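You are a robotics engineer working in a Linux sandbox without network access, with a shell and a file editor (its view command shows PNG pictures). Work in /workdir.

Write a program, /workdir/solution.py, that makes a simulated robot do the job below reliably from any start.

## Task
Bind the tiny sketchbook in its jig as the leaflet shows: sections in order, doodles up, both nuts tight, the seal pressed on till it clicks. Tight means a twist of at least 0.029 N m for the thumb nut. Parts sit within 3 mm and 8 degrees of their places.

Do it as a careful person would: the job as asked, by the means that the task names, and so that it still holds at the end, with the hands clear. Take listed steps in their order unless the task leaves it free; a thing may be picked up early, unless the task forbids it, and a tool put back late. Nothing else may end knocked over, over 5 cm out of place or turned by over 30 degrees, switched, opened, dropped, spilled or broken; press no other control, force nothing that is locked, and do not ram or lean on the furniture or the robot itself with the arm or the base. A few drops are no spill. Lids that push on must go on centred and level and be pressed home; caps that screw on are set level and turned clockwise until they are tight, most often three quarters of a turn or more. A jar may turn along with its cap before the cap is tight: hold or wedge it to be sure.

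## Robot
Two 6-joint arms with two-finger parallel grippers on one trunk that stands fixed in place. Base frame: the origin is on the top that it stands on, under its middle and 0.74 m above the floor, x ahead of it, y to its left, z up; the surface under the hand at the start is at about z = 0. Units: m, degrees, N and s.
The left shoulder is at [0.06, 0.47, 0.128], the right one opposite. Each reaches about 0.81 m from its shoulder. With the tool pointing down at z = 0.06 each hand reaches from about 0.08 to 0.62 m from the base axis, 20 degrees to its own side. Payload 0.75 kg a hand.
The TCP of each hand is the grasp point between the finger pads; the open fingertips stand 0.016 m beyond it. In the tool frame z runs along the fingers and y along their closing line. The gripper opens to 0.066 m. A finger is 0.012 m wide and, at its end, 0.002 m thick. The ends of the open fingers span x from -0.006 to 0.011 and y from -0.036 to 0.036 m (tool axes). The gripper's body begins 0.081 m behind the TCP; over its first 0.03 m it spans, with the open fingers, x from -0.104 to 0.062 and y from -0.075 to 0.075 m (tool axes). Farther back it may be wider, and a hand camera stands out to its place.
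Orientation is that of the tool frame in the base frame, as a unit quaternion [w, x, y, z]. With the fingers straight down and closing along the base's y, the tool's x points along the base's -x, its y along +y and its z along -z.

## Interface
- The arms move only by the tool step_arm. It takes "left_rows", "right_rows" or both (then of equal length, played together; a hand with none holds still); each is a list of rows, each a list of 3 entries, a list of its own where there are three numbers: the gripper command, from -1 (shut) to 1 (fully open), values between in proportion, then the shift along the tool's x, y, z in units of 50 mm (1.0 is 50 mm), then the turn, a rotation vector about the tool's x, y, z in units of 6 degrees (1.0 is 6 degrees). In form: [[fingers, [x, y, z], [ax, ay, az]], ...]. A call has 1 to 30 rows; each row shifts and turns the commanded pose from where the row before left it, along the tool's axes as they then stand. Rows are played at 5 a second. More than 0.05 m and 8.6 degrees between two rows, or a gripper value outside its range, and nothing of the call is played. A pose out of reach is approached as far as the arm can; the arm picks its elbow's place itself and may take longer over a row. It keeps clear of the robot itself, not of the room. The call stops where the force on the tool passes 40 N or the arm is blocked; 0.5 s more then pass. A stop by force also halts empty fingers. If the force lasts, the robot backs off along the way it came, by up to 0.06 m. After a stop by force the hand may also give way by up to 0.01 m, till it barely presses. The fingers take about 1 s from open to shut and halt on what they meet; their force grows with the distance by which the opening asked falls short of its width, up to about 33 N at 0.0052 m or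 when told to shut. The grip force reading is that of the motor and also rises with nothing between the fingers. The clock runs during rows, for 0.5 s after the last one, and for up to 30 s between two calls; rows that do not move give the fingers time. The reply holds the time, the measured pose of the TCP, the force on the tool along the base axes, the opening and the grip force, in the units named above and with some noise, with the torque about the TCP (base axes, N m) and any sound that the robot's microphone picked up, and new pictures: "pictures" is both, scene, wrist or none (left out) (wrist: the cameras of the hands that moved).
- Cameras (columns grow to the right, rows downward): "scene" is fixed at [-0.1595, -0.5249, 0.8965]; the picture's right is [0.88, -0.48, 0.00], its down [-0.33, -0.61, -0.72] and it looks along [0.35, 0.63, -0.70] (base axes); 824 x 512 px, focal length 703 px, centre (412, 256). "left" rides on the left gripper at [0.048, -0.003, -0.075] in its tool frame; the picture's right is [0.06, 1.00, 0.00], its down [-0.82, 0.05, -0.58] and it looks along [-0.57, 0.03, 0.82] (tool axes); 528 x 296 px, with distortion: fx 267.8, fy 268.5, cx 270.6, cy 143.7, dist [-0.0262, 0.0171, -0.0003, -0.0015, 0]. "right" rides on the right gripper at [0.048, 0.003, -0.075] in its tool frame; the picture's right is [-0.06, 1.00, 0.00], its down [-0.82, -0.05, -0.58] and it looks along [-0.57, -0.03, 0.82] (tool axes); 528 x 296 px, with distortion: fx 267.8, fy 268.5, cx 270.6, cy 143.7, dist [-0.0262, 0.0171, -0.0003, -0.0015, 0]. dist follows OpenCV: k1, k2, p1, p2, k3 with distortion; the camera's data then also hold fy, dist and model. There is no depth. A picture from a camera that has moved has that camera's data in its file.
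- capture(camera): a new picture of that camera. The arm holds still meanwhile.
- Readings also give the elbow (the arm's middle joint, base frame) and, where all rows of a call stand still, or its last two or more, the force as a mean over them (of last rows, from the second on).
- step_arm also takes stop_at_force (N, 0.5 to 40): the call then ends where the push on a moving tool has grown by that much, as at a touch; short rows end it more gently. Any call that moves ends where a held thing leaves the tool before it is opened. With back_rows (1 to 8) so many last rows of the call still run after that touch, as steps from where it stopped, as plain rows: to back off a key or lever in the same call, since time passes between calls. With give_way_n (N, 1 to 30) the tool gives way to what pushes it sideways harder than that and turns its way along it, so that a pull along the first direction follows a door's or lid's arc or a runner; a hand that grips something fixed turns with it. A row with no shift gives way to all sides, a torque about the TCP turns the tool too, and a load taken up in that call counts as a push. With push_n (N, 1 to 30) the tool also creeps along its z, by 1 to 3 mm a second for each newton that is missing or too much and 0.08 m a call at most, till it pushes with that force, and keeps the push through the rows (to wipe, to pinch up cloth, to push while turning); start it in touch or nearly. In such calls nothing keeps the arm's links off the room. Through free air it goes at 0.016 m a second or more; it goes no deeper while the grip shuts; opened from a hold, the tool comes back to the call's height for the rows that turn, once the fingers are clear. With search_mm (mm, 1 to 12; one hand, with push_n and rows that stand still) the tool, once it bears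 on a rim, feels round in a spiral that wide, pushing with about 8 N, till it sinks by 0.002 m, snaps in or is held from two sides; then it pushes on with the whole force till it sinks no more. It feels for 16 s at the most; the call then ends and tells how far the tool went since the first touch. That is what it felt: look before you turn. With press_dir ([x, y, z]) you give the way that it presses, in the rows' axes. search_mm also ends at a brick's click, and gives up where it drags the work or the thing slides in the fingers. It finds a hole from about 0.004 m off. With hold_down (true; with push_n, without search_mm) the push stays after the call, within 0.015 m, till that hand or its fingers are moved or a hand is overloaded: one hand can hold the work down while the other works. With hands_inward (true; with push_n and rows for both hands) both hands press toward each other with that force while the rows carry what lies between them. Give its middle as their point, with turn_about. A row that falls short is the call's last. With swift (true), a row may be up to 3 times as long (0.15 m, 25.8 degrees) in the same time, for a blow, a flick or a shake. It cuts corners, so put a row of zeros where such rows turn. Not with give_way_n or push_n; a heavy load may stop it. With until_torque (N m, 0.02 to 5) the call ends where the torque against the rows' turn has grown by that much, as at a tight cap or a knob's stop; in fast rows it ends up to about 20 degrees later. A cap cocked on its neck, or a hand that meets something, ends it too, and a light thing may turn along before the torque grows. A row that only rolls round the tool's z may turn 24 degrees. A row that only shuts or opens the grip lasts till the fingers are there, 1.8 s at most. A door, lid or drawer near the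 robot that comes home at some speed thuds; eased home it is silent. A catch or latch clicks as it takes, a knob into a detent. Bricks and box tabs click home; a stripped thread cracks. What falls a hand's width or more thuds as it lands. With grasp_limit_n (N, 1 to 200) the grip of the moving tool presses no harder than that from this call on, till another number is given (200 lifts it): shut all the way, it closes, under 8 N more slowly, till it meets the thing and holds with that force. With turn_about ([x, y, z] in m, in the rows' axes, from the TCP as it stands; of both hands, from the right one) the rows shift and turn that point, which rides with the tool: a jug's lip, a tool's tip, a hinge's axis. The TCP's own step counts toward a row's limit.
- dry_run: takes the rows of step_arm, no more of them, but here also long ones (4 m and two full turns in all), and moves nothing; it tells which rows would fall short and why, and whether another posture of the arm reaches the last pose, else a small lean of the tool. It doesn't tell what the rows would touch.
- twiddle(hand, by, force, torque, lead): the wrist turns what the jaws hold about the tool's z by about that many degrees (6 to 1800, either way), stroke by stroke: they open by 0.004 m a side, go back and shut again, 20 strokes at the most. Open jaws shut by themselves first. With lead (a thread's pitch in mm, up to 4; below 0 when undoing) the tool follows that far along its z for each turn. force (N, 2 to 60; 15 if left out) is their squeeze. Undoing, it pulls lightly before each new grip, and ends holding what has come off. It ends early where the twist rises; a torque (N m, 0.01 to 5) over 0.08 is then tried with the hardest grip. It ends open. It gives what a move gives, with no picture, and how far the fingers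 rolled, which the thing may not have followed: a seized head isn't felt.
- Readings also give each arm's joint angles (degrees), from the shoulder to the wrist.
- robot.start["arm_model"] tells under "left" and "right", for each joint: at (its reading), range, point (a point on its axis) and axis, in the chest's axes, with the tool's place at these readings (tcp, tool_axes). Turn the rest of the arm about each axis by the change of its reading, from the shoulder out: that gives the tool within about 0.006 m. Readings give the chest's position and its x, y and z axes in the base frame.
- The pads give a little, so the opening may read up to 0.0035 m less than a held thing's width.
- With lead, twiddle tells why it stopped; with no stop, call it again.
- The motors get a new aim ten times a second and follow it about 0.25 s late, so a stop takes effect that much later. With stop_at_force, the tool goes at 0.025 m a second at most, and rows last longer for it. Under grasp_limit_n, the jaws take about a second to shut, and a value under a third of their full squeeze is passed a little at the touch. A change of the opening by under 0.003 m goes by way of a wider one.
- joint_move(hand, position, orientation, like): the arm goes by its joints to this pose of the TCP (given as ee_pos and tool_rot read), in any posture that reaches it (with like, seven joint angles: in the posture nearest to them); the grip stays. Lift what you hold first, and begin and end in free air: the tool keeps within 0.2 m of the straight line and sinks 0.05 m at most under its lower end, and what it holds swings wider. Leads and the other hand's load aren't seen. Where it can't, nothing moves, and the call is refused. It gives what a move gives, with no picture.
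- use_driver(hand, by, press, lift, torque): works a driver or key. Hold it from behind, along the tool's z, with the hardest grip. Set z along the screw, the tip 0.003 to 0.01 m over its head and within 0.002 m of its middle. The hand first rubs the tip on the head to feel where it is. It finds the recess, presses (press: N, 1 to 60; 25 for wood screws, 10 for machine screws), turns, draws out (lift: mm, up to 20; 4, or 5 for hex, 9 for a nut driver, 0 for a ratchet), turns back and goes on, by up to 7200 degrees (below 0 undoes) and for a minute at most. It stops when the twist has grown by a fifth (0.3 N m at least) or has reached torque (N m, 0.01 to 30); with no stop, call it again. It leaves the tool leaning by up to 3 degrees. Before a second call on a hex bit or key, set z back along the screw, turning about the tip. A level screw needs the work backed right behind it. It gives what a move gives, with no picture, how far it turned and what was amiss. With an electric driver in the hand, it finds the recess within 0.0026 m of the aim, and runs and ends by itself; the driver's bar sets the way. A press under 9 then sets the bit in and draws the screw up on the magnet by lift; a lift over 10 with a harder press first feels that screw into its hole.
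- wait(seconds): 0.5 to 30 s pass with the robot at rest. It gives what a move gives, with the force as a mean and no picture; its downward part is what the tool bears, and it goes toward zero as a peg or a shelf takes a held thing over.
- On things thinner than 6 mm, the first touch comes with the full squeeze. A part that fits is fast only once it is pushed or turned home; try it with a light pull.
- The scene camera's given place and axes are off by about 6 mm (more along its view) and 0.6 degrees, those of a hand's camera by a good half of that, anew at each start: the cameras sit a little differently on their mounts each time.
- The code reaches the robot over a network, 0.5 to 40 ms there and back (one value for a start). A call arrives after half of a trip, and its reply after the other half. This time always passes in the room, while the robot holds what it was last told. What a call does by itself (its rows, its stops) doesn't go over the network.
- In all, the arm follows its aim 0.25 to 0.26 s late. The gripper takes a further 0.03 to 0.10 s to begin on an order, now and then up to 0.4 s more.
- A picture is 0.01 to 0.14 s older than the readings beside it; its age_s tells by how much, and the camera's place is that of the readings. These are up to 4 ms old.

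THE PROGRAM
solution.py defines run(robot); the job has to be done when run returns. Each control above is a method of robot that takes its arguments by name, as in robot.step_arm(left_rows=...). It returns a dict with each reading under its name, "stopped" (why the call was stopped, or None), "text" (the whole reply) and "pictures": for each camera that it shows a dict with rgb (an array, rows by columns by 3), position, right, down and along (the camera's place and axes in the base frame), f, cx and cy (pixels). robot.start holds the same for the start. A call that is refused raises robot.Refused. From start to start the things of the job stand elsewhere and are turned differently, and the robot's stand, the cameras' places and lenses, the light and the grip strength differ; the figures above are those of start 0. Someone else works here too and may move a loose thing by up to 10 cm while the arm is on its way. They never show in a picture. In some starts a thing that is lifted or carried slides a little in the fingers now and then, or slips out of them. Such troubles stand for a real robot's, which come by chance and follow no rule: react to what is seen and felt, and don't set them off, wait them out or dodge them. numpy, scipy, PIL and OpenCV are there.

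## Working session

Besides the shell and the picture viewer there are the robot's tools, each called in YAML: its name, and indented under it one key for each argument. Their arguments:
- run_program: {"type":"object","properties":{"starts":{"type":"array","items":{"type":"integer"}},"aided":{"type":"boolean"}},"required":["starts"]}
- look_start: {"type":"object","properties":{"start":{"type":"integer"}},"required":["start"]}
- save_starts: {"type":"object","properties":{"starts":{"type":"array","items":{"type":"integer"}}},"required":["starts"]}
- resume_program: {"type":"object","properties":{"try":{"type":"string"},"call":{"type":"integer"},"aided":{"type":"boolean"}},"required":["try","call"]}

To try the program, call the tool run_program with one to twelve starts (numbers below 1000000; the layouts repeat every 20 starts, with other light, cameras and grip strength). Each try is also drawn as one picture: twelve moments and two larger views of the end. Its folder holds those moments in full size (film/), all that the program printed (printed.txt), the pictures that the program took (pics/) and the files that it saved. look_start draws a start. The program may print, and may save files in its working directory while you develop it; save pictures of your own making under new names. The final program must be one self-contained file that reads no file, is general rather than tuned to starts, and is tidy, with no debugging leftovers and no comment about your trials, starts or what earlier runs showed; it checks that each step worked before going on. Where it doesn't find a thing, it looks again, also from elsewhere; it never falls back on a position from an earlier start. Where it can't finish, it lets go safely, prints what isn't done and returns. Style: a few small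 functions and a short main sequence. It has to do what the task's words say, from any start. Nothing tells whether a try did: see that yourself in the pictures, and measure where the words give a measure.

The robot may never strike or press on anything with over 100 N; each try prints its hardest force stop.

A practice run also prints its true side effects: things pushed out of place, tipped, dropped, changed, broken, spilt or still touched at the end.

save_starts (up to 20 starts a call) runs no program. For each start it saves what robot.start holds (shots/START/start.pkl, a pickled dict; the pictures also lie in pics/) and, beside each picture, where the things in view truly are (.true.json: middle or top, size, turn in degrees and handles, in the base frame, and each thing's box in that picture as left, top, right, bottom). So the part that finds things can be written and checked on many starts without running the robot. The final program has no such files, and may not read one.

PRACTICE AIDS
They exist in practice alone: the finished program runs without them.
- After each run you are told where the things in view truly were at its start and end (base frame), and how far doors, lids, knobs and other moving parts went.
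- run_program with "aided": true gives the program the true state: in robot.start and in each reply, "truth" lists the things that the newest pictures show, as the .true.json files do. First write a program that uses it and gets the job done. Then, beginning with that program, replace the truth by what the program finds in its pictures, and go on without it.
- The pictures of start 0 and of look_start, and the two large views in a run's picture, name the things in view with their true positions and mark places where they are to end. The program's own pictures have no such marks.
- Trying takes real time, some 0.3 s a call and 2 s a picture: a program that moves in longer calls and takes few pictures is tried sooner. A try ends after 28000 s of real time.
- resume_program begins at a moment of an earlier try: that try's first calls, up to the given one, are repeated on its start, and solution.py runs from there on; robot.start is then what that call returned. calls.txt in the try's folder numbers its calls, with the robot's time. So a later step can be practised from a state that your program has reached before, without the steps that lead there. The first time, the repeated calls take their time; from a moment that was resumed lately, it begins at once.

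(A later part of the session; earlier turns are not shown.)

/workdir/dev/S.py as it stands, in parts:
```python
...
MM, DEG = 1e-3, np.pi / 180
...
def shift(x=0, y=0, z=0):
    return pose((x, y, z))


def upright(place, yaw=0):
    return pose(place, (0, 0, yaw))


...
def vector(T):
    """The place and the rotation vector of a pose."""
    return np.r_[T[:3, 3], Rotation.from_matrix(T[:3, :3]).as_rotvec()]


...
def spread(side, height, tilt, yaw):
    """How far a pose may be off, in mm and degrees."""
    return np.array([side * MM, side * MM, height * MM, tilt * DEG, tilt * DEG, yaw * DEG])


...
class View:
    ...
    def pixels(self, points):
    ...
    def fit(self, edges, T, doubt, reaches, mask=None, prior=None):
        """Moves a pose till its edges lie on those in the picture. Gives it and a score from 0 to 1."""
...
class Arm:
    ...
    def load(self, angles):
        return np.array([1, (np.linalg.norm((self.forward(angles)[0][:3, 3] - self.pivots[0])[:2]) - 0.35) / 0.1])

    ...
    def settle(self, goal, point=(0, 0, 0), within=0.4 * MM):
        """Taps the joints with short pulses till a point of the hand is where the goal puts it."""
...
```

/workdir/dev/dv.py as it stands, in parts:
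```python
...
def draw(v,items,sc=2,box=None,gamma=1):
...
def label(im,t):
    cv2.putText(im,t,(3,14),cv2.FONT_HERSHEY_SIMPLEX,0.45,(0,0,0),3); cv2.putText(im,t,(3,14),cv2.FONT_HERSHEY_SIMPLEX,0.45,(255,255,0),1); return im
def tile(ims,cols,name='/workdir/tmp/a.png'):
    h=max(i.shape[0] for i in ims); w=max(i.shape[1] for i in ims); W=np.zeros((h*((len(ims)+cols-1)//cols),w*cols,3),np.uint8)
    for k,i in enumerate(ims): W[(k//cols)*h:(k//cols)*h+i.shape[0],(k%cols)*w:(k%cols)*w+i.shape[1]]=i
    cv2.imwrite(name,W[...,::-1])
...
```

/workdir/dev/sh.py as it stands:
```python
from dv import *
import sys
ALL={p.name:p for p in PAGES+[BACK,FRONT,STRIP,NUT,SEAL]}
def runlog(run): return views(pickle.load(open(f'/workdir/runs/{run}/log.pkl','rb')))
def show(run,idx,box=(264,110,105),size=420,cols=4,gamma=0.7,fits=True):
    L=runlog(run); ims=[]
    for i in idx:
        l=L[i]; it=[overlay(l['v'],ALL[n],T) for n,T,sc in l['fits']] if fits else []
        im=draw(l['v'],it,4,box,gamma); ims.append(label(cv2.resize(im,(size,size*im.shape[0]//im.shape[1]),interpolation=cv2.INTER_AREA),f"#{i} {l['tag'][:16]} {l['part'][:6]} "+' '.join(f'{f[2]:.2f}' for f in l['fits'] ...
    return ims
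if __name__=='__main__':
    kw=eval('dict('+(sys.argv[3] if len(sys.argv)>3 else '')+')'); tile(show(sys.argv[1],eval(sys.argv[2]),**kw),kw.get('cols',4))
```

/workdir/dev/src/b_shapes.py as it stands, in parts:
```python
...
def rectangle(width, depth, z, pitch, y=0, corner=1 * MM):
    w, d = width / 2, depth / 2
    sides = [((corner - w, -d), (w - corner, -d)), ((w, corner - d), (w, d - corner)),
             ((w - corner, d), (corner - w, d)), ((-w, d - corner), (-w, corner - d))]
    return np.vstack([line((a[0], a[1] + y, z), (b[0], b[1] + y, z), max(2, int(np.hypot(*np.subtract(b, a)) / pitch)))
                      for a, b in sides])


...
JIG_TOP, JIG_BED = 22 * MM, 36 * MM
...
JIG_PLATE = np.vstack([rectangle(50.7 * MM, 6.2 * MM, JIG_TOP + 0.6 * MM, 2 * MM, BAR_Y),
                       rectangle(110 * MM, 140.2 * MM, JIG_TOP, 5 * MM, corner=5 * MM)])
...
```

```bash
cd /workdir; grep -n "twist" runs/023_start[12458]/log.txt | head -40 | cut -c1-150; echo; grep -n "^  r " runs/022_start0/log.txt | tail -32 | cut -c1-130
```

```text
runs/023_start1/log.txt:510:  twist3 0.033 lag 0.21
runs/023_start1/log.txt:521:  twist3 0.063 lag 0.54
runs/023_start1/log.txt:522:  twist6 0.067 lag 0.54
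runs/023_start1/log.txt:586:  twist3 0.057 lag 0.40
runs/023_start1/log.txt:600:  twist3 0.100 lag 0.81
runs/023_start1/log.txt:601:  twist6 0.098 lag 0.66
runs/023_start1/log.txt:637:  twist3 0.077 lag 0.59
runs/023_start1/log.txt:638:  twist6 0.062 lag 0.48
runs/023_start1/log.txt:647:  twist3 0.077 lag 0.47
runs/023_start1/log.txt:648:  twist6 0.075 lag 0.47
runs/023_start2/log.txt:474:  twist3 0.060 lag 0.20
runs/023_start2/log.txt:475:  twist6 0.082 lag 0.12
runs/023_start2/log.txt:553:  twist3 0.023 lag 0.10
runs/023_start2/log.txt:566:  twist3 0.003 lag 0.01
runs/023_start2/log.txt:568:  twist3 0.047 lag 0.09
runs/023_start2/log.txt:569:  twist6 0.028 lag -0.01
runs/023_start2/log.txt:572:  twist3 0.037 lag 0.06
runs/023_start2/log.txt:586:  twist3 0.037 lag 0.22
runs/023_start2/log.txt:589:  twist3 0.053 lag 0.06
runs/023_start2/log.txt:593:  twist3 0.040 lag 0.63
runs/023_start2/log.txt:600:  twist3 0.067 lag 0.33
runs/023_start2/log.txt:601:  twist6 0.052 lag 0.44
runs/023_start2/log.txt:609:  twist3 0.020 lag 0.08
runs/023_start2/log.txt:618:  twist3 0.040 lag 0.27
runs/023_start2/log.txt:619:  twist6 0.043 lag 0.29
runs/023_start4/log.txt:427:  twist3 0.017 lag -0.36
runs/023_start4/log.txt:437:  twist3 0.067 lag -0.30
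runs/023_start4/log.txt:438:  twist6 0.062 lag -0.30
runs/023_start4/log.txt:452:  twist3 0.070 lag -0.37
runs/023_start4/log.txt:453:  twist6 0.062 lag -0.36
runs/023_start4/log.txt:456:  twist3 0.067 lag -0.06
runs/023_start4/log.txt:457:  twist6 0.053 lag 0.08
runs/023_start4/log.txt:464:  twist3 0.073 lag -0.30
runs/023_start4/log.txt:465:  twist6 0.090 lag -0.16
runs/023_start4/log.txt:553:  twist3 0.080 lag 0.12
runs/023_start4/log.txt:554:  twist6 0.077 lag 0.11
runs/023_start5/log.txt:425:  twist3 0.093 lag 0.09
runs/023_start5/log.txt:426:  twist6 0.087 lag 0.09
runs/023_start5/log.txt:497:  twist3 0.077 lag 0.10
runs/023_start5/log.txt:498:  twist6 0.077 lag 0.10
```

```bash
cd /workdir; awk '/STATE spine/{f=1} f' runs/024_start49/log.txt | grep -n -B9 -A3 "took" | head -42 | cut -c1-170; echo; awk '/STATE thumb1/{f=1} f' runs/024_start47/log.txt | grep -B14 -A1 "come off" | head -40 | cut -c1-170
```

```text
36-  in hand [ 0.   1.5 -2.1] [ 0. -0.  0.]
37-  c385 move l to [279.8 213.5  66.6] [-0.3 -0.3 -0.4] err [-0.9  0.5 -3. ] [0.2 0.3 0.6] F [ 2.2 -3.3 -2.2] w 11.2
38-  c392 settle err [-0.3  0.  -0.1] [-0.1 -0.1  0.5]
39-  c393 move l to [278.6 214.5  59.5] [0.5 0.4 0.1] err [ 1.2 -0.2  1.4] [-0.3 -0.2  0.5] F [ 5.  -5.2  3.8] w 11.2
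40-  DIP thumb nut [ 0.3  0.5 -3.2] [0.1 0.2 1. ] held [ 0.   1.5 -2.1] [ 0. -0.  0.]
41-  r 0 Mz 0.01 lag 1.03 w 11.2 [279.9 214.4  60.8] [  -0.2    0.3 -122. ] 
42-  c396 fingers 20 -> 20.3 grip 0.1 z 60.4
43-  c413 settle err [ 1.6 -4.7 -3.2] [-1.3 -0.7  0.4]
44-  c414 fingers 0 -> 10.9 grip 25.0 z 54.6
45:  took [-2.6  3.7  0.4] [  -1.3    1.5 -151.1] seat [279.5 215.3  54.2] [ 0.   0.  -0.4]
46-  c416 fingers 20 -> 19.8 grip 0.4 z 54.3
47-  r 331 Mz -0.01 lag 1.33 w 19.8 [276.4 218.6  54.2] [  -1.3    1.3 -151.2] 
48-  c424 settle err [0.3 0.1 0.5] [-0.3 -0.5  0.2]
49-  c425 fingers 0 -> 10.9 grip 24.5 z 57.8
50:  took [-0.4 -0.1  3.6] [  -0.8    0.3 -150.5] seat [279.5 215.3  54.2] [ 0.   0.  -0.4]
51-  r 222 Mz 0.05 lag 1.53 w 10.7 [280.7 214.9  57.6] [  0.1   0.3 100.1] 
52-  STALL 0.2
53-  c428 fingers 20 -> 19.8 grip 0.1 z 56.9
54-  c430 settle err [0.4 0.  0.5] [ 0.3 -0.5  0.4]
55-  c431 fingers 0 -> 10.4 grip 24.7 z 57.9
56:  took [-0.3 -0.1  3.7] [  -0.3   -0.6 -150.9] seat [279.5 215.3  54.2] [ 0.   0.  -0.4]
57-  r 221 Mz 0.0 lag 1.46 w 10.4 [280.8 215.3  57.4] [-0.6  0.5 99.7] 
58-  STALL 0.2
59-  c434 fingers 20 -> 20.3 grip 0.1 z 56.8
60-  c437 settle err [ 0.5 -0.2 -0.1] [ 0.9 -0.4  0.9]
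61-  c438 fingers 0 -> 10.9 grip 24.8 z 57.1
62:  took [-0.6  0.3  2.9] [  -0.1   -1.3 -150.5] seat [279.5 215.3  54.2] [ 0.   0.  -0.4]
63-  r 222 Mz 0.04 lag 1.57 w 10.9 [280.6 215.7  57. ] [ -1.1   0.6 100.2] 
64-  STALL 0.2
65-  TIGHT False [279.5 215.3  54.2] [ 0.   0.  -0.4]

  r 182 Mz 0.2 lag 1.75 w 10.1 [295.5 218.2  56.9] [-0.3 -0.4 60.5] 
  r 153 Mz 0.26 lag 2.11 w 10.2 [295.6 218.6  56.9] [ 0.  -0.4 30.8] 
  STALL 1.02
  c556 fingers 20 -> 20.2 grip 0.0 z 57.0
  c558 settle err [ 0.4 -0.1 -0.2] [0.2 0.4 0.5]
  c559 fingers 0 -> 10.4 grip 23.3 z 57.2
  took [-0.5 -0.5  3. ] [   0.6   -0.4 -151.4] seat [295.5 217.8  54.2] [0. 0. 0.]
  r 302 Mz 0.05 lag 1.30 w 10.6 [295.8 217.7  57.2] [ -0.7   0.  179.9] 
  r 272 Mz 0.03 lag 1.57 w 10.6 [294.8 216.3  57. ] [ -0.6   0.2 150.1] 
  r 242 Mz -0.01 lag 1.02 w 3.8 [289.3 213.4  57. ] [ -0.1   0.3 119. ] 
  c564 fingers 20 -> 19.7 grip 0.2 z 57.0
  c581 settle err [ 4.3  0.9 -0.1] [ 0.2 -0.3 -0.4]
  c582 fingers 0 -> 0.0 grip 6.3 z 58.9
  took [-6.  -5.6  4.7] [  -0.6   -1.1 -153.3] seat [295.5 217.8  54.2] [0. 0. 0.]
TROUBLE the nut has come off its post
  c584 fingers 12 -> 11.3 grip 0.0 z 58.9
```

```bash
cd /workdir; cat > tmp/st.py <<'E'
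import pickle,numpy as np,sys
np.set_printoptions(precision=2,suppress=True,linewidth=170)
for run in ('024_start49','024_start47'):
    S=pickle.load(open(f'/workdir/runs/{run}/settle.pkl','rb'))
    print(run,[len(s) for s in S])
    for i,s in enumerate(S):
        if len(s)==16 and i>len(S)-40:
            print(i); print(np.c_[s[:9,:6],s[:9,12:18]])
E
python tmp/st.py
```

```text
024_start49 [8, 4, 3, 14, 4, 10, 13, 16, 3, 2, 7, 0, 16, 7, 16, 7, 1, 2]
7
[[-0.21 -0.09 -0.17 -0.08 -0.15 -0.62 -0.09 -0.21  0.02  0.18 -0.3  -0.42]
 [-0.22 -0.04 -0.   -0.26  0.14 -0.39 -0.12  0.01 -0.04  0.01  0.13 -0.45]
 [-0.1  -0.   -0.03 -0.27  0.01 -0.    0.17 -0.05  0.05 -0.14 -0.09  0.48]
 [-0.2   0.    0.   -0.13  0.1   0.    0.22  0.04 -0.02 -0.12  0.02  0.76]
 [-0.35  0.    0.   -0.02  0.09 -0.92 -0.18 -0.03  0.04  0.12 -0.04 -0.81]
 [-0.24 -0.    0.   -0.13  0.12  0.   -0.01  0.02 -0.03 -0.1   0.14  0.61]
 [-0.17  0.07 -0.09 -0.03 -0.02 -0.74 -0.34  0.02  0.06  0.24 -0.12 -1.02]
 [ 0.04 -0.   -0.06 -0.27  0.11 -0.    0.32  0.04 -0.1   0.01  0.06  0.31]
 [-0.29 -0.04 -0.   -0.28  0.04 -0.    0.01 -0.06  0.02 -0.25  0.08  0.29]]
12
[[-0.29 -0.32  0.12 -0.03 -0.2   0.   -0.02 -0.04  0.07 -0.14 -0.21  0.39]
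 [-0.21 -0.36  0.21  0.11  0.01  0.   -0.05  0.01 -0.04  0.12 -0.03  0.37]
 [-0.21 -0.38  0.27 -0.01  0.04 -1.3  -0.02  0.01  0.04  0.05  0.04 -1.02]
 [-0.21 -0.37  0.2  -0.06 -0.    0.   -0.08 -0.07  0.09  0.04 -0.18  0.14]
 [-0.15 -0.38  0.24 -0.1   0.17  0.    0.02  0.   -0.12 -0.03  0.27  0.28]
 [-0.16 -0.27  0.16 -0.07 -0.1   0.   -0.03 -0.06  0.12  0.04 -0.22  0.27]
 [-0.15 -0.3   0.19 -0.11  0.12 -1.08 -0.02  0.01  0.01  0.05  0.07 -1.02]
 [-0.16 -0.28  0.14 -0.16  0.05  0.   -0.02 -0.11  0.14  0.04 -0.18 -0.04]
 [-0.16 -0.25  0.13 -0.2   0.23  0.    0.04 -0.11 -0.02 -0.14  0.35  0.27]]
14
[[-0.44  0.49 -0.13 -0.06  0.24 -0.   -0.24  0.47 -0.05 -0.08  0.08  0.83]
 [-0.16  0.06 -0.15  0.02  0.15 -1.18 -0.1   0.03  0.    0.1  -0.07 -0.66]
 [-0.12 -0.   -0.1  -0.08  0.23 -0.   -0.03  0.   -0.05  0.01  0.05  0.47]
 [-0.09 -0.   -0.08 -0.09  0.18 -1.12 -0.02  0.01  0.08  0.1  -0.12 -0.74]
 [-0.13 -0.06 -0.07 -0.2   0.3  -0.   -0.   -0.61  0.25 -0.14 -0.08  0.63]
 [-0.05  0.51 -0.27 -0.06  0.38 -0.98 -0.01  0.56  0.    0.06  0.02 -0.45]
 [-0.07 -0.01 -0.29 -0.12  0.36 -0.   -0.04  0.04 -0.21 -0.02  0.07  0.64]
 [ 0.   -0.04 -0.12 -0.09  0.29 -1.21 -0.04 -0.44 -0.1   0.08  0.04 -0.75]
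 [-0.    0.43 -0.04 -0.17  0.25  0.    0.06  0.61  0.01 -0.14  0.14  0.13]]
024_start47 [0, 5, 4, 6, 13, 2, 0, 2, 0, 2, 2, 6, 2, 2, 3, 6, 4, 1, 2, 11, 0, 0, 4, 4, 4, 4, 6, 4, 1, 5, 3, 9, 1, 16]
33
[[-1.43 -0.   -0.07 -0.08  0.05 -1.43 -0.84 -0.02 -0.06  0.26  0.02 -1.44]
 [-0.73 -0.   -0.04 -0.34  0.03 -0.   -0.   -0.07  0.09 -0.04 -0.13  0.59]
 [-0.71 -0.   -0.04 -0.3   0.16 -0.8   0.05  0.02 -0.05 -0.13  0.06 -0.3 ]
 [-0.69 -0.   -0.03 -0.17  0.1  -0.   -0.03 -0.01  0.01  0.13 -0.03  0.42]
 [-0.73 -0.   -0.   -0.3   0.14 -0.92  0.01  0.01 -0.04 -0.09  0.17 -0.55]
 [-0.69  0.1  -0.09 -0.21 -0.03 -0.    0.03  0.06 -0.12 -0.04 -0.05  0.56]
 [-0.7   0.    0.07 -0.17  0.01 -0.8  -0.03  0.02  0.01  0.04  0.07 -0.62]
 [-0.7   0.    0.   -0.21 -0.06  0.    0.05 -0.02  0.05 -0.04 -0.14  0.48]
 [-0.73  0.    0.05 -0.17  0.08 -0.67 -0.03  0.02  0.06  0.04  0.03 -0.4 ]]
```

```bash
cd /workdir; for s in 52 57 59; do echo == $s; grep -n -m1 -B22 "TROUBLE the back cover does not lie" runs/024_start$s/log.txt | grep -v "^[0-9]*-  c[0-9]* fingers" | cut -c1-175; grep "^jig" runs/024_start$s/log.txt | cut -c1-60; done
```

```text
== 52
36-  c37 move l to [200.  90. 200.] [11.8 11.8 89.4] err [0.2 0.3 0.2] [-0.1 -0.1  0. ] F [ 2.2 -4.1  0.3] w 65.9
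37-#15 look left scan/survey/places/locate back cover t=85
38-  c40 move l to [258.7 269.6  53. ] [  7.9   9.5 -81.8] err [-0.6  1.  -1.1] [-0.3 -0.1  0.2] F [-3.3  3.9 -2.5] w 65.9
39-#16 look left sight/locate/fetch back cover t=102
40-  spot back cover [242.4 279.1   5.3] [  0.   -0.  -81.8] score 0.81
41-  c42 move l to [256.2 281.1  17.3] [  0.   -0.  -81.8] err [-0.1  0.7 -1. ] [-0.  -0.   0.2] F [ 1.1  1.2 -3.5] w 50.0
43-  c44 move l to [256.2 281.1  37.3] [  0.   -0.  -81.8] err [1.  1.2 1.1] [ 0.1 -0.3 -0.1] F [0.1 0.4 0.8] w 35.1
44-  held [  0.  -14.8 -11.2] [0. 0. 0.]
45-  c45 move l to [312.7 114.3  61.2] [ 0.   0.  -0.6] err [ 0.6 -1.1  1.4] [-0.2 -0.1 -0.1] F [ 0.6 -1.6 -0.4] w 35.1
46-#17 look left measure/enter/lay_cover back cover t=117
47-  fit back cover [313.5  98.8  52.1] [ 0.8 -0.3 -0.1] score 0.64
48-  in hand [  0.3 -14.3 -10.6] [ 1.  -0.3  0.6]
49-  c47 move l to [313.  113.7  52.8] [-1.3  0.1 -1.3] err [-0.1 -0.3  1.7] [-0.1  0.1 -0.1] F [-2.1  2.8 -0.9] w 35.1
50-  c55 settle err [ 0.1 -0.4 -0.7] [0.1 0.1 0.1]
51-  c56 move l to [312.4 114.3  45.6] [-0.5  0.7 -1.2] err [ 0.5 -0.7  1.1] [-0.1  0.1 -0.2] F [-3.8  4.1 -2.3] w 35.1
52-  DIP back cover [ 0.1 -0.4 -3.7] [ 0.4  0.4 -0.1] held [  0.3 -14.3 -10.6] [ 1.  -0.3  0.6]
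54-  c59 move l to [313.2 113.6  69. ] [-0.6  0.7 -1.4] err [ 0.7 -1.2 -1.2] [-0.2  0.   0.1] F [ 1.1 -1.9 -1.5] w 47.3
55-  c60 move l to [312.6 105.6  72. ] [ 0.   0.  -0.6] err [ 0.8 -1.2  1.7] [-0.3 -0.2 -0.1] F [-1.6  2.7 -1. ] w 65.9
56-#18 look left inspect/lay_cover/install back cover t=134
57-  fit back cover [313.   97.1  36.8] [-5.5 -0.1 -1.4] score 0.89
58:TROUBLE the back cover does not lie in its place
jig [312.6  99.6   0. ] [ 0.   0.  -0.6] [-0.179 -0.149  0.0
== 57
54-  c53 move l to [140.7  62.8  35.1] [0. 0. 0.] err [ 0.6 -1.1 -1.7] [-0.1  0.1 -0.1] F [-0.1 -1.1 -2. ] w 47.0
55-  c54 move l to [140.6  65.8  47. ] [0. 0. 0.] err [ 0.3 -0.4 -1.4] [-0.   0.   0.2] F [ 0.1 -1.3 -2.1] w 65.9
56-#18 look left sight/locate/fetch back cover t=125
57-  spot back cover [140.1  49.1  -1.8] [ 0.1  0.1 -0.7] score 0.88
58-  c56 move l to [140.3  63.1  10.2] [ 0.1  0.1 -0.7] err [ 1.7 -0.2 -1.3] [-0.  -0.1  0.5] F [-1.2  1.1 -2. ] w 50.0
60-  c58 move l to [140.3  63.1  30.2] [ 0.1  0.1 -0.7] err [ 1.  -0.3 -2.6] [0.2 0.1 0.1] F [  0.9 -11.2  -2.2] w 35.1
61-  held [  0.  -14.4 -11. ] [0. 0. 0.]
62-  c59 move l to [306.6 114.2  61. ] [0.  0.  0.6] err [ 0.9  0.3 -0.7] [-0.  0.  0.] F [-1.7  4.3 -1.4] w 35.1
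63-#19 look left measure/enter/lay_cover back cover t=135
64-  fit back cover [307.6 101.2  51.9] [3.2 0.6 0.3] score 0.64
65-  in hand [ -0.2 -13.3  -8.4] [ 3.2  0.5 -0.3]
66-  c61 move l to [306.9 113.3  50.2] [-3.4 -0.7  0.8] err [ 0.2 -1.2 -1.6] [-0.2 -0.2 -0. ] F [ 5.  -8.7 -0.6] w 35.1
67-  c73 settle err [ 0.   0.1 -0.4] [-0.  -0.1 -0. ]
68-  c74 move l to [306.2 114.4  43.3] [-2.7 -0.3  0.8] err [ 0.9 -0.9  2.7] [-0.3 -0.2 -0. ] F [ 0.2 -0.9  2.3] w 35.1
69-  DIP back cover [ 0.5 -0.1 -1.7] [ 0.1  0.  -0. ] held [ -0.2 -13.3  -8.4] [ 3.2  0.5 -0.3]
71-  c77 move l to [307.4 113.5  68.1] [-3.  -0.6  0.8] err [ 0.2 -0.4 -1.8] [0.3 0.1 0.1] F [  8.2 -12.    0.9] w 47.0
72-  c78 move l to [306.7 105.9  72. ] [0.  0.  0.6] err [-0.1 -0.1  0.3] [0.1 0.  0.5] F [ 2.7 -3.3  1.4] w 65.9
73-#20 look left inspect/lay_cover/install back cover t=157
74-  fit back cover [306.6  97.7  36.6] [-5.4 -0.1  0.7] score 0.83
75:TROUBLE the back cover does not lie in its place
jig [306.8  99.9   0. ] [0.  0.  0.6] [-1.724 -0.783  0.673 
jig now [306.8  99.9   0. ] [0.  0.  0.6]
== 59
35-  c36 move l to [200.  90. 200.] [11.8 11.8 89.4] err [2.  0.4 1.1] [-0.2 -0.  -0.1] F [-0.9  1.1 -1. ] w 65.9
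36-#15 look left scan/survey/places/locate back cover t=81
37-  c38 move l to [214.3 214.5  50.8] [ -0.    0.  177.2] err [-1.5  0.6 -0. ] [0.2 0.2 0.3] F [ 1.7 -2.3 -0.4] w 65.9
38-#16 look left sight/locate/fetch back cover t=94
39-  spot back cover [217.  233.8  -1. ] [  0.2   0.1 177.4] score 0.81
40-  c40 move l to [216.3 219.8  11. ] [  0.2   0.1 177.4] err [-0.2  1.3 -0. ] [ 0.   0.  -0.1] F [-0.1 -1.  -3.1] w 50.0
42-  c42 move l to [216.3 219.8  31. ] [  0.2   0.1 177.4] err [-0.2  0.6  0.8] [ 0.1  0.1 -0.3] F [ 0.  -0.3 -1. ] w 35.1
43-  held [  0.  -15.1 -12.2] [0. 0. 0.]
44-  c44 move l to [313.7 168.4  62.2] [0.  0.  0.2] err [-0.2  0.2  0.7] [-0.1  0.1  0.2] F [-3.7  3.1 -2.4] w 35.1
45-#17 look left measure/enter/lay_cover back cover t=113
46-  fit back cover [313.8 154.8  53. ] [7.1 0.7 0.1] score 0.65
47-  in hand [  0.  -13.7 -10. ] [ 7.2  0.6 -0.2]
48-  c46 move l to [313.8 167.8  50.7] [-7.5 -0.8  0.4] err [ 0.7 -0.4 -0.1] [-0.1 -0.1  0.2] F [ 0.9  1.  -2.4] w 35.1
49-  c50 settle err [0.2 0.3 0. ] [-0.1 -0.1  0.2]
50-  c51 move l to [313.2 169.   44.1] [-6.9 -0.3  0.7] err [ 0.7 -0.9  1.4] [-0.3 -0.2 -0.1] F [ 1.  -0.7  0.1] w 35.1
51-  DIP back cover [ 0.4  0.3 -2.6] [0.1 0.1 0.1] held [  0.  -13.7 -10. ] [ 7.2  0.6 -0.2]
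53-  c54 move l to [313.9 168.5  67.7] [-7.  -0.5  0.5] err [-0.2 -0.4 -0.3] [ 0.1  0.2 -0.1] F [ 2.3 -2.7 -0.4] w 47.2
54-  c55 move l to [313.7 159.3  72. ] [0.  0.  0.2] err [ 1.6 -0.2  0.3] [-0.3  0.   0.4] F [ 4.  -4.6  1.3] w 65.9
55-#18 look left inspect/lay_cover/install back cover t=129
56-  fit back cover [314.1 150.9  36.7] [-5.8 -0.   1.2] score 0.80
57:TROUBLE the back cover does not lie in its place
jig [313.8 153.3   0. ] [0.  0.  0.2] [-0.166  0.066 -0.261 
```

```bash
cd /workdir/dev; cat > /workdir/tmp/v1.py <<'E'
import sys; sys.path.insert(0,'/workdir/dev')
from sh import *
ims=show('024_start52',[17,18],fits=False,size=500)+show('024_start57',[19,20],fits=False,size=500)+show('024_start43',[17,18],fits=False,size=500)
tile(ims,3)
E
grep -h "lay_cover" /workdir/runs/024_start43/log.txt; python /workdir/tmp/v1.py; for s in /workdir/runs/02[34]_*; do grep -A1 "inspect/lay_cover" $s/log.txt | grep fit | tr '\n' ' ' | cut -c18-80 | tr '\n' ' '; grep -m1 "^jig" $s/log.txt | cut -c1-45 | tr '\n' ' '; grep -m1 "DIP back" $s/log.txt | cut -c18-; done
```

```text
#17 look left measure/enter/lay_cover back cover t=111
#18 look left inspect/lay_cover/install back cover t=123
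[312.1 148.8  34.6] [-0.1 -0.2 -0.1] score 0.80  jig [311.5 148.5   0. ] [ 0.   0.  -0.2] [ 0. [-0.1  0.1 -2.9] [ 0.2  0.1 -0.3] held [ -0.1 -15.9 -13.7] [ 0.3 -0.2  0.2]
[314.1 150.7  35.2] [-0.1 -0.2 -0.7] score 0.76  jig [313.5 150.7   0. ] [ 0.   0.  -0.3] [-1. [ 0.1  0.6 -3.5] [0.2 0.2 0.1] held [  0.1 -15.  -10.3] [ 1.3 -0.2 -0.1]
[305.2 149.6  35. ] [ 0.4  0.3 -0.5] score 0.73  jig [305.4 149.4   0. ] [ 0.   0.  -0.5] [ 1. [ 0.3  0.4 -3. ] [0.3 0.1 0.3] held [  0.  -13.4 -11. ] [ 2.1  0.4 -0.3]
[313.1 148.7  34.9] [ 0.3  0.1 -0.1] score 0.73  jig [312.9 148.9   0. ] [ 0.   0.  -0.6] [-0. [-0.2 -0.1 -1.3] [-0.1 -0.  -0.5] held [  0.2 -14.5 -13.2] [0.3 0.5 0.6]
[315.3 151.4  35.2] [ 0.3  0.2 -0.7] score 0.72  jig [315.9 151.1   0. ] [ 0.   0.  -0.6] [ 0. [-0.5  0.9 -3.6] [0.5 0.5 0. ] held [ -0.  -13.5 -10.3] [ 1.5  0.4 -0.4]
[312.2 150.4  35. ] [ 0.2 -0.1 -1.3] score 0.79  jig [312.2 149.8   0. ] [ 0.   0.  -0.9] [ 0. [-0.2  0.5 -2.6] [ 0.2  0.1 -0.3] held [  0.2 -15.3 -13.9] [0.7 0.  0.1]
[319.  197.9  35. ] [ 0.4 -0.3 -0.7] score 0.76  jig [319.1 197.1   0. ] [ 0.   0.  -0.5] [-1. [-0.5  0.8 -4.3] [ 0.4  0.5 -0. ] held [  0.1 -15.  -13. ] [ 1.2 -0.3  0.5]
[305.7 152.7  35. ] [ 0.3  0.1 -0.2] score 0.76  jig [305.8 152.    0. ] [ 0.   0.  -0.1] [-0. [-0.4  0.8 -4.9] [ 0.6  0.3 -0.1] held [  0.3 -14.4 -11.9] [ 0.1  0.1 -0.1]
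[315.5 150.4  34.9] [-0.5 -0.2 -1.4] score 0.76  jig [315.2 150.7   0. ] [ 0.   0.  -0.8] [ 0. [-0.5  1.3 -1.4] [ 0.4  0.2 -0.6] held [  0.3 -12.3 -12.5] [4.7 0.7 1.1]
[305.4 152.5  35. ] [ 0.2 -0.1 -0.1] score 0.86  jig [305.6 152.1   0. ] [ 0.   0.  -0.2] [ 0. [-0.4  1.  -2.7] [ 0.5  0.3 -0.1] held [ -0.2 -15.5 -10.9] [ 2.5 -0.  -0.9]
[311.  201.5  35. ] [0.4 0.1 0.7] score 0.73  jig [311.4 201.2   0. ] [0.  0.  0.6] [-0.624 [-0.1  0.9 -4.5] [0.4 0.5 0.1] held [  0.1 -13.3 -12.1] [-1.1  0.3  0.1]
[263.9 199.   35. ] [ 0.2  0.1 -1.4] score 0.75  jig [264.  198.1   0. ] [ 0.  0. -1.] [ 0.193 [-0.4  1.3 -5.1] [ 0.7  0.6 -0. ] held [  0.1 -14.6 -13.4] [-1.2 -0.1 -0.4]
[303.7 103.1  35.3] [0.5 0.1 0.1] score 0.72  jig [303.8 102.5   0. ] [0.  0.  0.5] [-0.192 [-0.  -0.4 -2.8] [ 0.2  0.2 -0.2] held [ -0.1 -15.1 -12.9] [-0.1 -0.   0.3]
[313.   97.1  36.8] [-5.5 -0.1 -1.4] score 0.89  jig [312.6  99.6   0. ] [ 0.   0.  -0.6] [-0. [ 0.1 -0.4 -3.7] [ 0.4  0.4 -0.1] held [  0.3 -14.3 -10.6] [ 1.  -0.3  0.6]
[312.   99.9  35.4] [ 0.2  0.1 -1.6] score 0.68  jig [311.7  99.1   0. ] [ 0.   0.  -1.2] [-0. [ 0.1  1.4 -4.7] [0.6 0.4 0.2] held [  0.3 -13.8 -11.9] [0.3 0.1 0.4]
[313.8 151.7  35. ] [0.6 0.1 0.7] score 0.70  jig [314.5 151.    0. ] [0.  0.  0.3] [-0.501 [-0.4  0.4 -3.5] [ 0.3 -0.1  0.1] held [  0.3 -14.7 -11.1] [ 1.7 -0.3  0.9]
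[334.8 165.   34.9] [0.1 0.1 2.8] score 0.74  jig [335.4 164.3   0. ] [0.  0.  2.9] [-3.15  [-0.8 -0.1 -2.2] [ 0.1 -0.1  0.4] held [  0.1 -14.4 -12.5] [0.8 0.2 0.6]
[306.6  97.7  36.6] [-5.4 -0.1  0.7] score 0.83  jig [306.8  99.9   0. ] [0.  0.  0.6] [-1.724 [ 0.5 -0.1 -1.7] [ 0.1  0.  -0. ] held [ -0.2 -13.3  -8.4] [ 3.2  0.5 -0.3]
[261.5 200.5  35.2] [ 0.2  0.1 -0.1] score 0.80  jig [261.8 200.7   0. ] [ 0.   0.  -0.4] [-0. [-0.3  0.3 -1.3] [ 0.6 -0.1 -0.2] held [  0.1 -12.9 -10.2] [ 3.5  0.3 -0.2]
[314.1 150.9  36.7] [-5.8 -0.   1.2] score 0.80   fit back cove jig [313.8 153.3   0. ] [0.  0.  0.2] [-0.166 [ 0.4  0.3 -2.6] [0.1 0.1 0.1] held [  0.  -13.7 -10. ] [ 7.2  0.6 -0.2]
```

View /workdir/tmp/a.png

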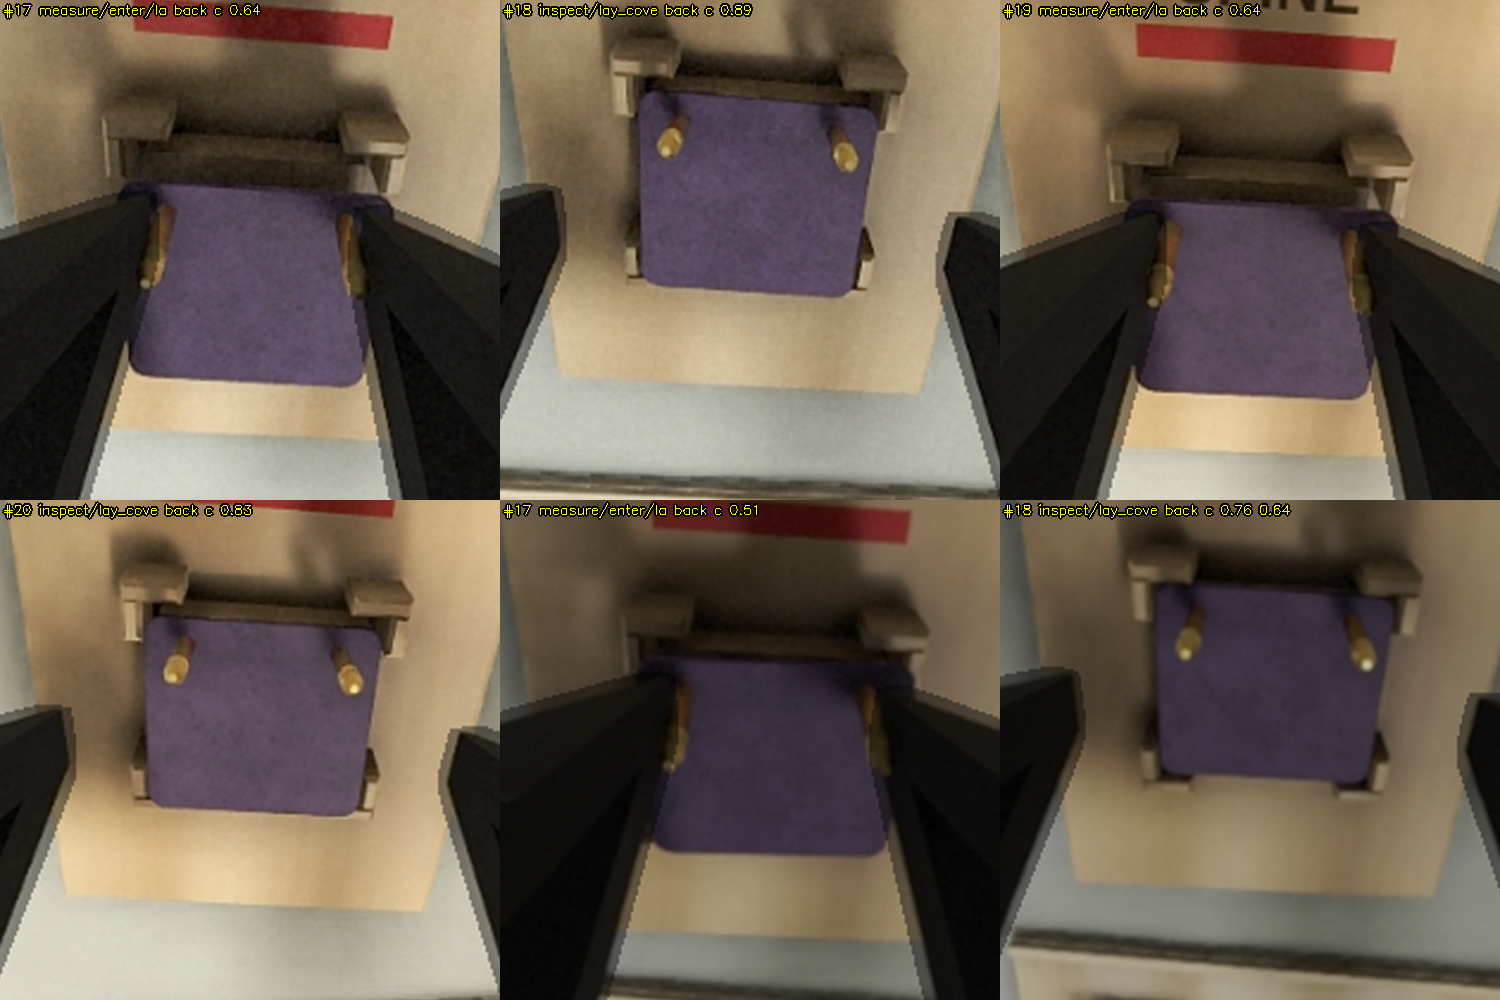

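```bash
cd /workdir; for s in 52 57 59; do echo == $s; grep -m1 -A400 "TROUBLE the back cover does not lie" runs/024_start$s/log.txt | grep -E "TROUBLE|sight|spot|held|DIP|fit|in hand" | head -22 | cut -c1-135; done
```

```text
== 52
TROUBLE the back cover does not lie in its place
#19 look left sight/locate/fetch back cover t=136
  spot back cover [308.4  97.1  30.9] [-0.1 30.9 88.1] score 0.51
#20 look right sight/locate/fetch back cover t=147
  spot back cover [312.5  97.6  36.6] [-0.  -0.1 -0.9] score 0.57
#21 look left sight/locate/fetch back cover t=156
  spot back cover [310.9 104.   44.7] [  0.1  -0.1 -90.8] score 0.61
#23 look right sight/locate/fetch back cover t=179
  spot back cover [316.2  99.4  27.5] [11.5 14.7  5. ] score 0.39
#24 look right sight/locate/fetch back cover t=185
  spot back cover [311.6  96.7  37.2] [-0.1  0.1 -2.2] score 0.47
#25 look left sight/locate/fetch back cover t=194
  spot back cover [303.   94.3  30.5] [  2.8  21.2 176.6] score 0.60
#26 look left sight/locate/fetch back cover t=201
  spot back cover [333.  -86.5  13.5] [ 0.2  0.  -0.3] score 0.31
#27 look right sight/locate/fetch back cover t=215
  spot back cover [319.3 -85.6  11.2] [  1.7 -13.8  -8.3] score 0.45
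#28 look left sight/locate/fetch back cover t=224
  spot back cover [345.9 -95.3  -6.9] [ -0.1   0.  -90.1] score 0.58
#29 look right sight/locate/fetch back cover t=234
  spot back cover [325.1 -85.4   0.1] [-0.   0.  89.7] score 0.43
#36 look left sight/locate/fetch back cover t=284
== 57
TROUBLE the back cover does not lie in its place
#22 look left sight/locate/fetch back cover t=162
  spot back cover [312.7  96.8  36.9] [  4.6   7.1 -91.1] score 0.48
#23 look left sight/locate/fetch back cover t=169
  spot back cover [306.2  97.7  36.8] [-6.  -0.9  0.6] score 0.81
#24 look left sight/locate/fetch back cover t=175
  spot back cover [312.3  96.1  35.4] [ -0.4  10.8 -93.8] score 0.54
#26 look left sight/locate/fetch back cover t=189
  spot back cover [305.   81.4  36.6] [ 26.8 -15.1  -7.9] score 0.32
#27 look right sight/locate/fetch back cover t=206
  spot back cover [355.8 -88.2  12.4] [-0.1 -0.1  9.4] score 0.61
#28 look right sight/locate/fetch back cover t=218
  spot back cover [355.3 -89.5  14.7] [  -0.1    0.1 -170.5] score 0.50
#29 look right sight/locate/fetch back cover t=229
  spot back cover [366.9 -87.5  14.7] [-2.9 17.  19.7] score 0.42
#30 look left sight/locate/fetch back cover t=238
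  spot back cover [357.7 -90.4  13.7] [0.2 0.  9.2] score 0.32
#37 look right sight/locate/fetch back cover t=287
  spot back cover [308.4  98.4  38.1] [  -0.1   -0.1 -178.6] score 0.47
#38 look left sight/locate/fetch back cover t=299
  spot back cover [307.   97.9  36.4] [-0.   0.   0.8] score 0.60
#39 look left sight/locate/fetch back cover t=310
== 59
TROUBLE the back cover does not lie in its place
#19 look left sight/locate/fetch back cover t=131
  spot back cover [319.8 150.1  37.6] [  2.2   9.1 -91. ] score 0.49
#20 look left sight/locate/fetch back cover t=138
  spot back cover [304.8 149.6  37.3] [  -1.8   29.5 -177.4] score 0.57
#21 look left sight/locate/fetch back cover t=153
  spot back cover [313.4 152.3  36. ] [-7.2 -0.1  1.2] score 0.73
#23 look left sight/locate/fetch back cover t=166
  spot back cover [314.  151.1  37.7] [ 0.  -0.1  1.7] score 0.35
  held [  0.  -13.8 -12.8] [0. 0. 0.]
  fit back cover [314.6 152.5  49.8] [-4.2  0.2  0.3] score 0.57
  in hand [ -0.1 -13.8 -12.5] [-4.3  0.1 -0.2]
  DIP back cover [-0.6  1.  -1.9] [0.6 0.4 0.1] held [ -0.1 -13.8 -12.5] [-4.3  0.1 -0.2]
  fit back cover [314.1 153.7  34.9] [-0.3 -0.2  0.5] score 0.83
  fit back cover [313.9 154.3  36. ] [0.  0.  0.3] score 0.67
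#26 look left sight/locate/fetch white section t=210
  spot white section [363.  408.3  15.8] [-0.1 -0.  -2.9] score 0.96
  held [0.  3.3 1.9] [0. 0. 0.]
  fit white section [312.3 155.4  73. ] [-1.1  0.  -0.2] score 0.79
  in hand [0.1 4.1 2.1] [-1.2  0.  -0.3]
  DIP white section [-0.9  1.  -5.6] [0.9 0.7 0.2] held [0.1 4.1 2.1] [-1.2  0.  -0.3]
  fit white section [313.5 155.5  56.6] [0.5 0.8 0.8] score 0.72
```

```bash
cd /workdir/dev; cat > /workdir/tmp/v1.py <<'E'
import sys; sys.path.insert(0,'/workdir/dev')
from sh import *
L=runlog('024_start43'); ims=[]
for i,l in enumerate(L[:12]):
    if 'calibrate' in l['tag'] and l['side']=='left':
        v=l['v']; c=v.pixels(np.array([0.3152,0.1507,0.036]))
        im=draw(v,[],8,(int(c[0]),int(c[1]),62),0.7); ims.append(cv2.resize(im,(500,500)))
tile(ims[:6],3)
E
python /workdir/tmp/v1.py
```

```text
(no output)
```

View /workdir/tmp/a.png

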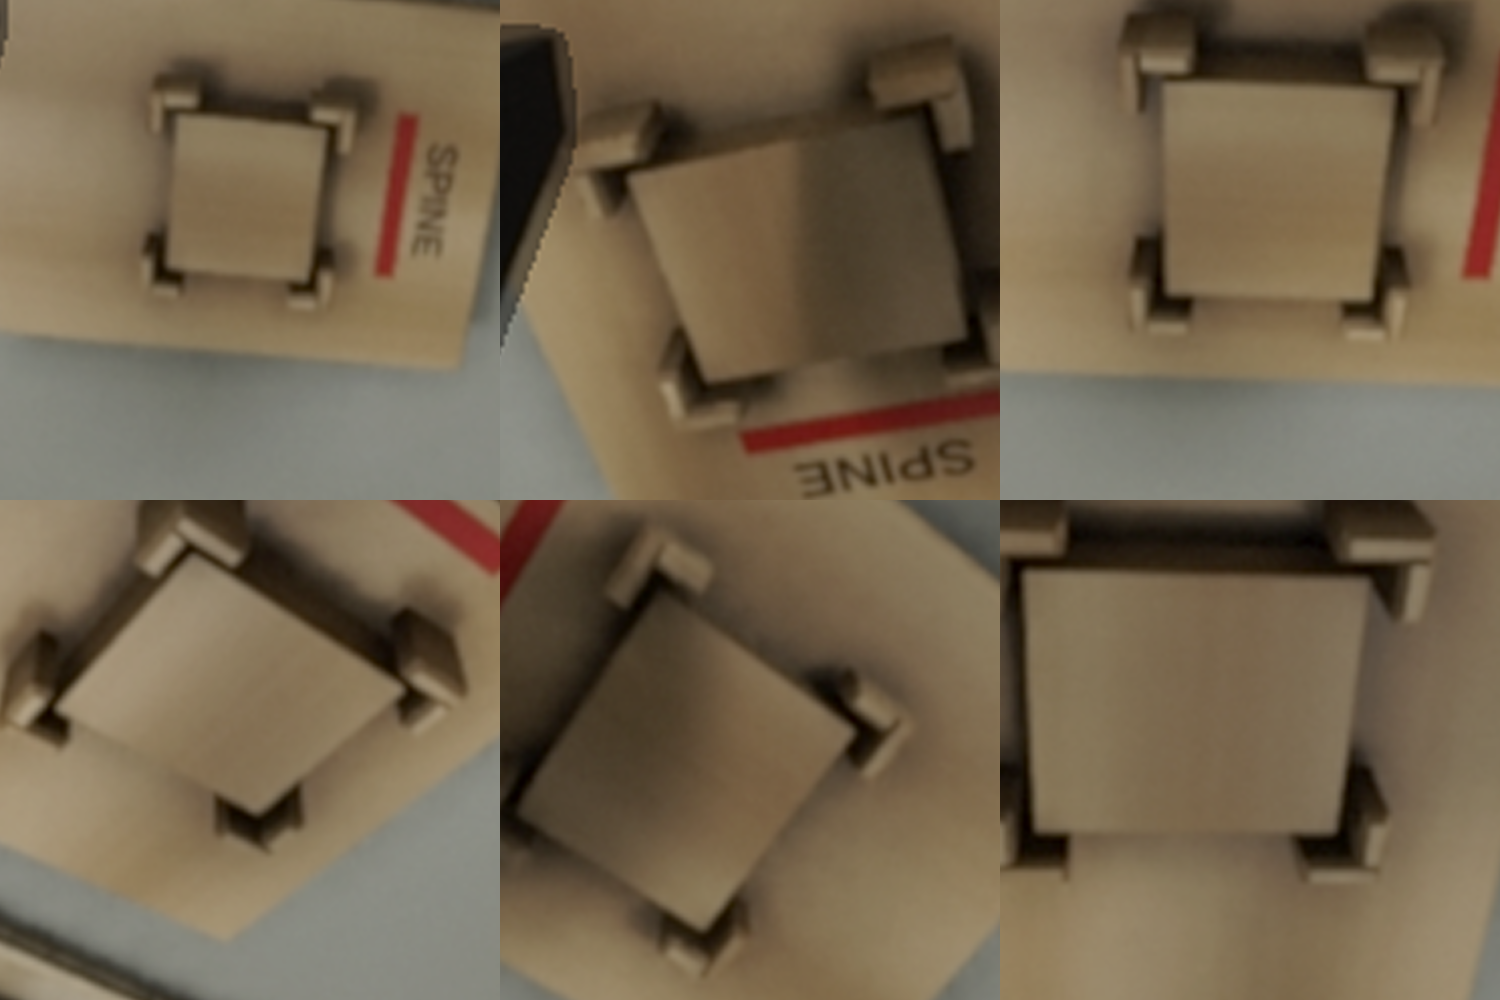

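```bash
cd /workdir; for s in 46 54; do echo == $s; grep -E "follow_jig|jig now|jig is not|^jig" runs/024_start$s/log.txt | head -12 | cut -c1-100; done; cd dev; cat > /workdir/tmp/v1.py <<'E'
import sys; sys.path.insert(0,'/workdir/dev')
from sh import *
ims=[]
for run in ('024_start46','024_start54'):
    L=runlog(run); idx=[i for i,l in enumerate(L) if 'follow_jig' in l['tag']][:3]
    ims+=[label(cv2.resize(draw(L[i]['v'],[],2,None,0.7),(528,296)),f'{i}') for i in idx]
tile(ims,3)
E
python /workdir/tmp/v1.py
```

```text
== 46
jig [305.6 152.1   0. ] [ 0.   0.  -0.2] [ 0.43  -0.163  0.284 -1.846  0.994  1.035] [ 0.645  0.266 
#69 look left follow_jig/install thumb nut t=1035
#70 look left find_jig/follow_jig/install thumb nut t=1042
#71 look left find_jig/follow_jig/install thumb nut t=1044
#72 look left find_jig/follow_jig/install thumb nut t=1048
#73 look left find_jig/follow_jig/install thumb nut t=1050
#74 look left find_jig/follow_jig/install thumb nut t=1057
TROUBLE the jig is not to be seen
#75 look left follow_jig/install thumb nut t=1063
#76 look left find_jig/follow_jig/install thumb nut t=1070
#77 look left find_jig/follow_jig/install thumb nut t=1072
#78 look left find_jig/follow_jig/install thumb nut t=1076
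== 54
jig [314.5 151.    0. ] [0.  0.  0.3] [-0.501  0.138 -0.502  0.503  0.021  0.695] [ 0.269  0.186 -0.
#79 look left follow_jig/install thumb nut t=1028
#80 look left find_jig/follow_jig/install thumb nut t=1035
#81 look left find_jig/follow_jig/install thumb nut t=1037
#82 look left find_jig/follow_jig/install thumb nut t=1041
#83 look left find_jig/follow_jig/install thumb nut t=1043
#84 look left find_jig/follow_jig/install thumb nut t=1049
TROUBLE the jig is not to be seen
#85 look left follow_jig/install thumb nut t=1056
#86 look left find_jig/follow_jig/install thumb nut t=1062
#87 look left find_jig/follow_jig/install thumb nut t=1065
#88 look left find_jig/follow_jig/install thumb nut t=1068
```

View /workdir/tmp/a.png

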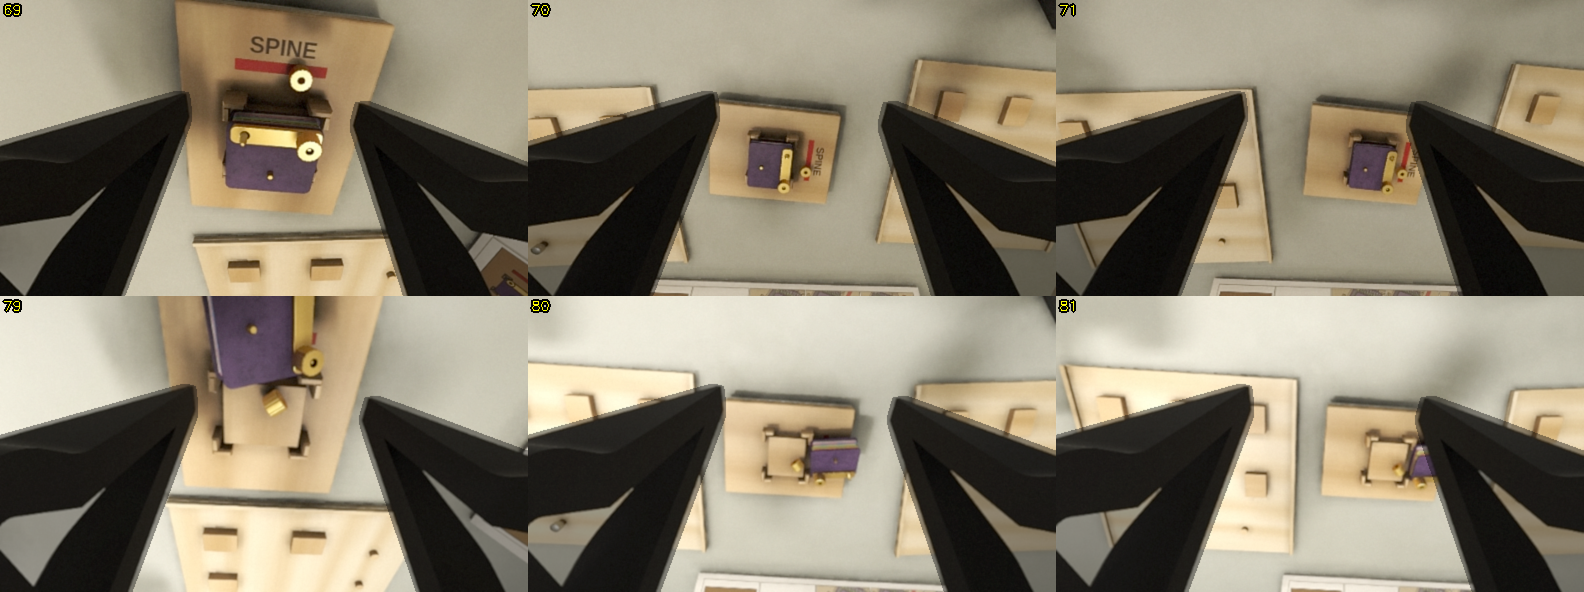

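```bash
cd /workdir/dev; cat > /workdir/tmp/v1.py <<'E'
import sys; sys.path.insert(0,'/workdir/dev')
from sh import *
OUT=rectangle(110 * MM, 140.2 * MM, JIG_TOP, 5 * MM, corner=5 * MM)
for run,j in (('024_start46',(305.6,152.1,-0.2)),('024_start54',(314.5,151,0.3)),('024_start57',(306.8,99.9,0.6))):
    L=runlog(run); idx=[i for i,l in enumerate(L) if 'follow_jig' in l['tag']][:2]
    J=upright((j[0]*MM,j[1]*MM,0),j[2]*DEG)
    for i in idx:
      for e in (JIG_PLATE,OUT):
        guesses = [J @ shift(x * MM, y * MM) for x in range(-27, 28, 9) for y in range(-27, 28, 9)]
        fits = [L[i]['v'].fit(e, T, spread(10, 10, 3, 4), (8, 6, 4, 3, 2, 1.5)) for T in guesses]
        T,s=max(fits,key=lambda f:f[1]); x=vector(T); print(run,i,len(e),np.round(x[:3]*1e3,1),np.round(x[3:]/DEG,1),round(s,2))
E
python /workdir/tmp/v1.py
```

```text
024_start46 69 144 [311.4 138.1   0.2] [-0.1 -0.  -2.8] 0.82
024_start46 69 92 [311.4 138.2   0.2] [-0.1  0.  -2.8] 0.79
024_start46 70 144 [311.4 137.8  -2.5] [ 0.1 -0.7 -3.1] 0.9
024_start46 70 92 [311.4 137.8  -2.6] [-0.2 -0.8 -3.1] 0.9
024_start54 79 144 [315.5 150.5   0.1] [ 0.1  0.1 -0.5] 0.54
024_start54 79 92 [315.4 150.1  -0. ] [ 0.4  0.2 -0.6] 0.7
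024_start54 80 144 [318.2 139.1  -7. ] [ 0.5 -3.2 -0.3] 0.62
024_start54 80 92 [315.6 149.6  -1.9] [-0.4 -0.5 -0.8] 0.86
024_start57 21 144 [306.9 100.4  -0.2] [ 0.1 -0.1  0.6] 0.77
024_start57 21 92 [306.9 100.   -0.3] [ 0.4 -0.   0.7] 0.78
```

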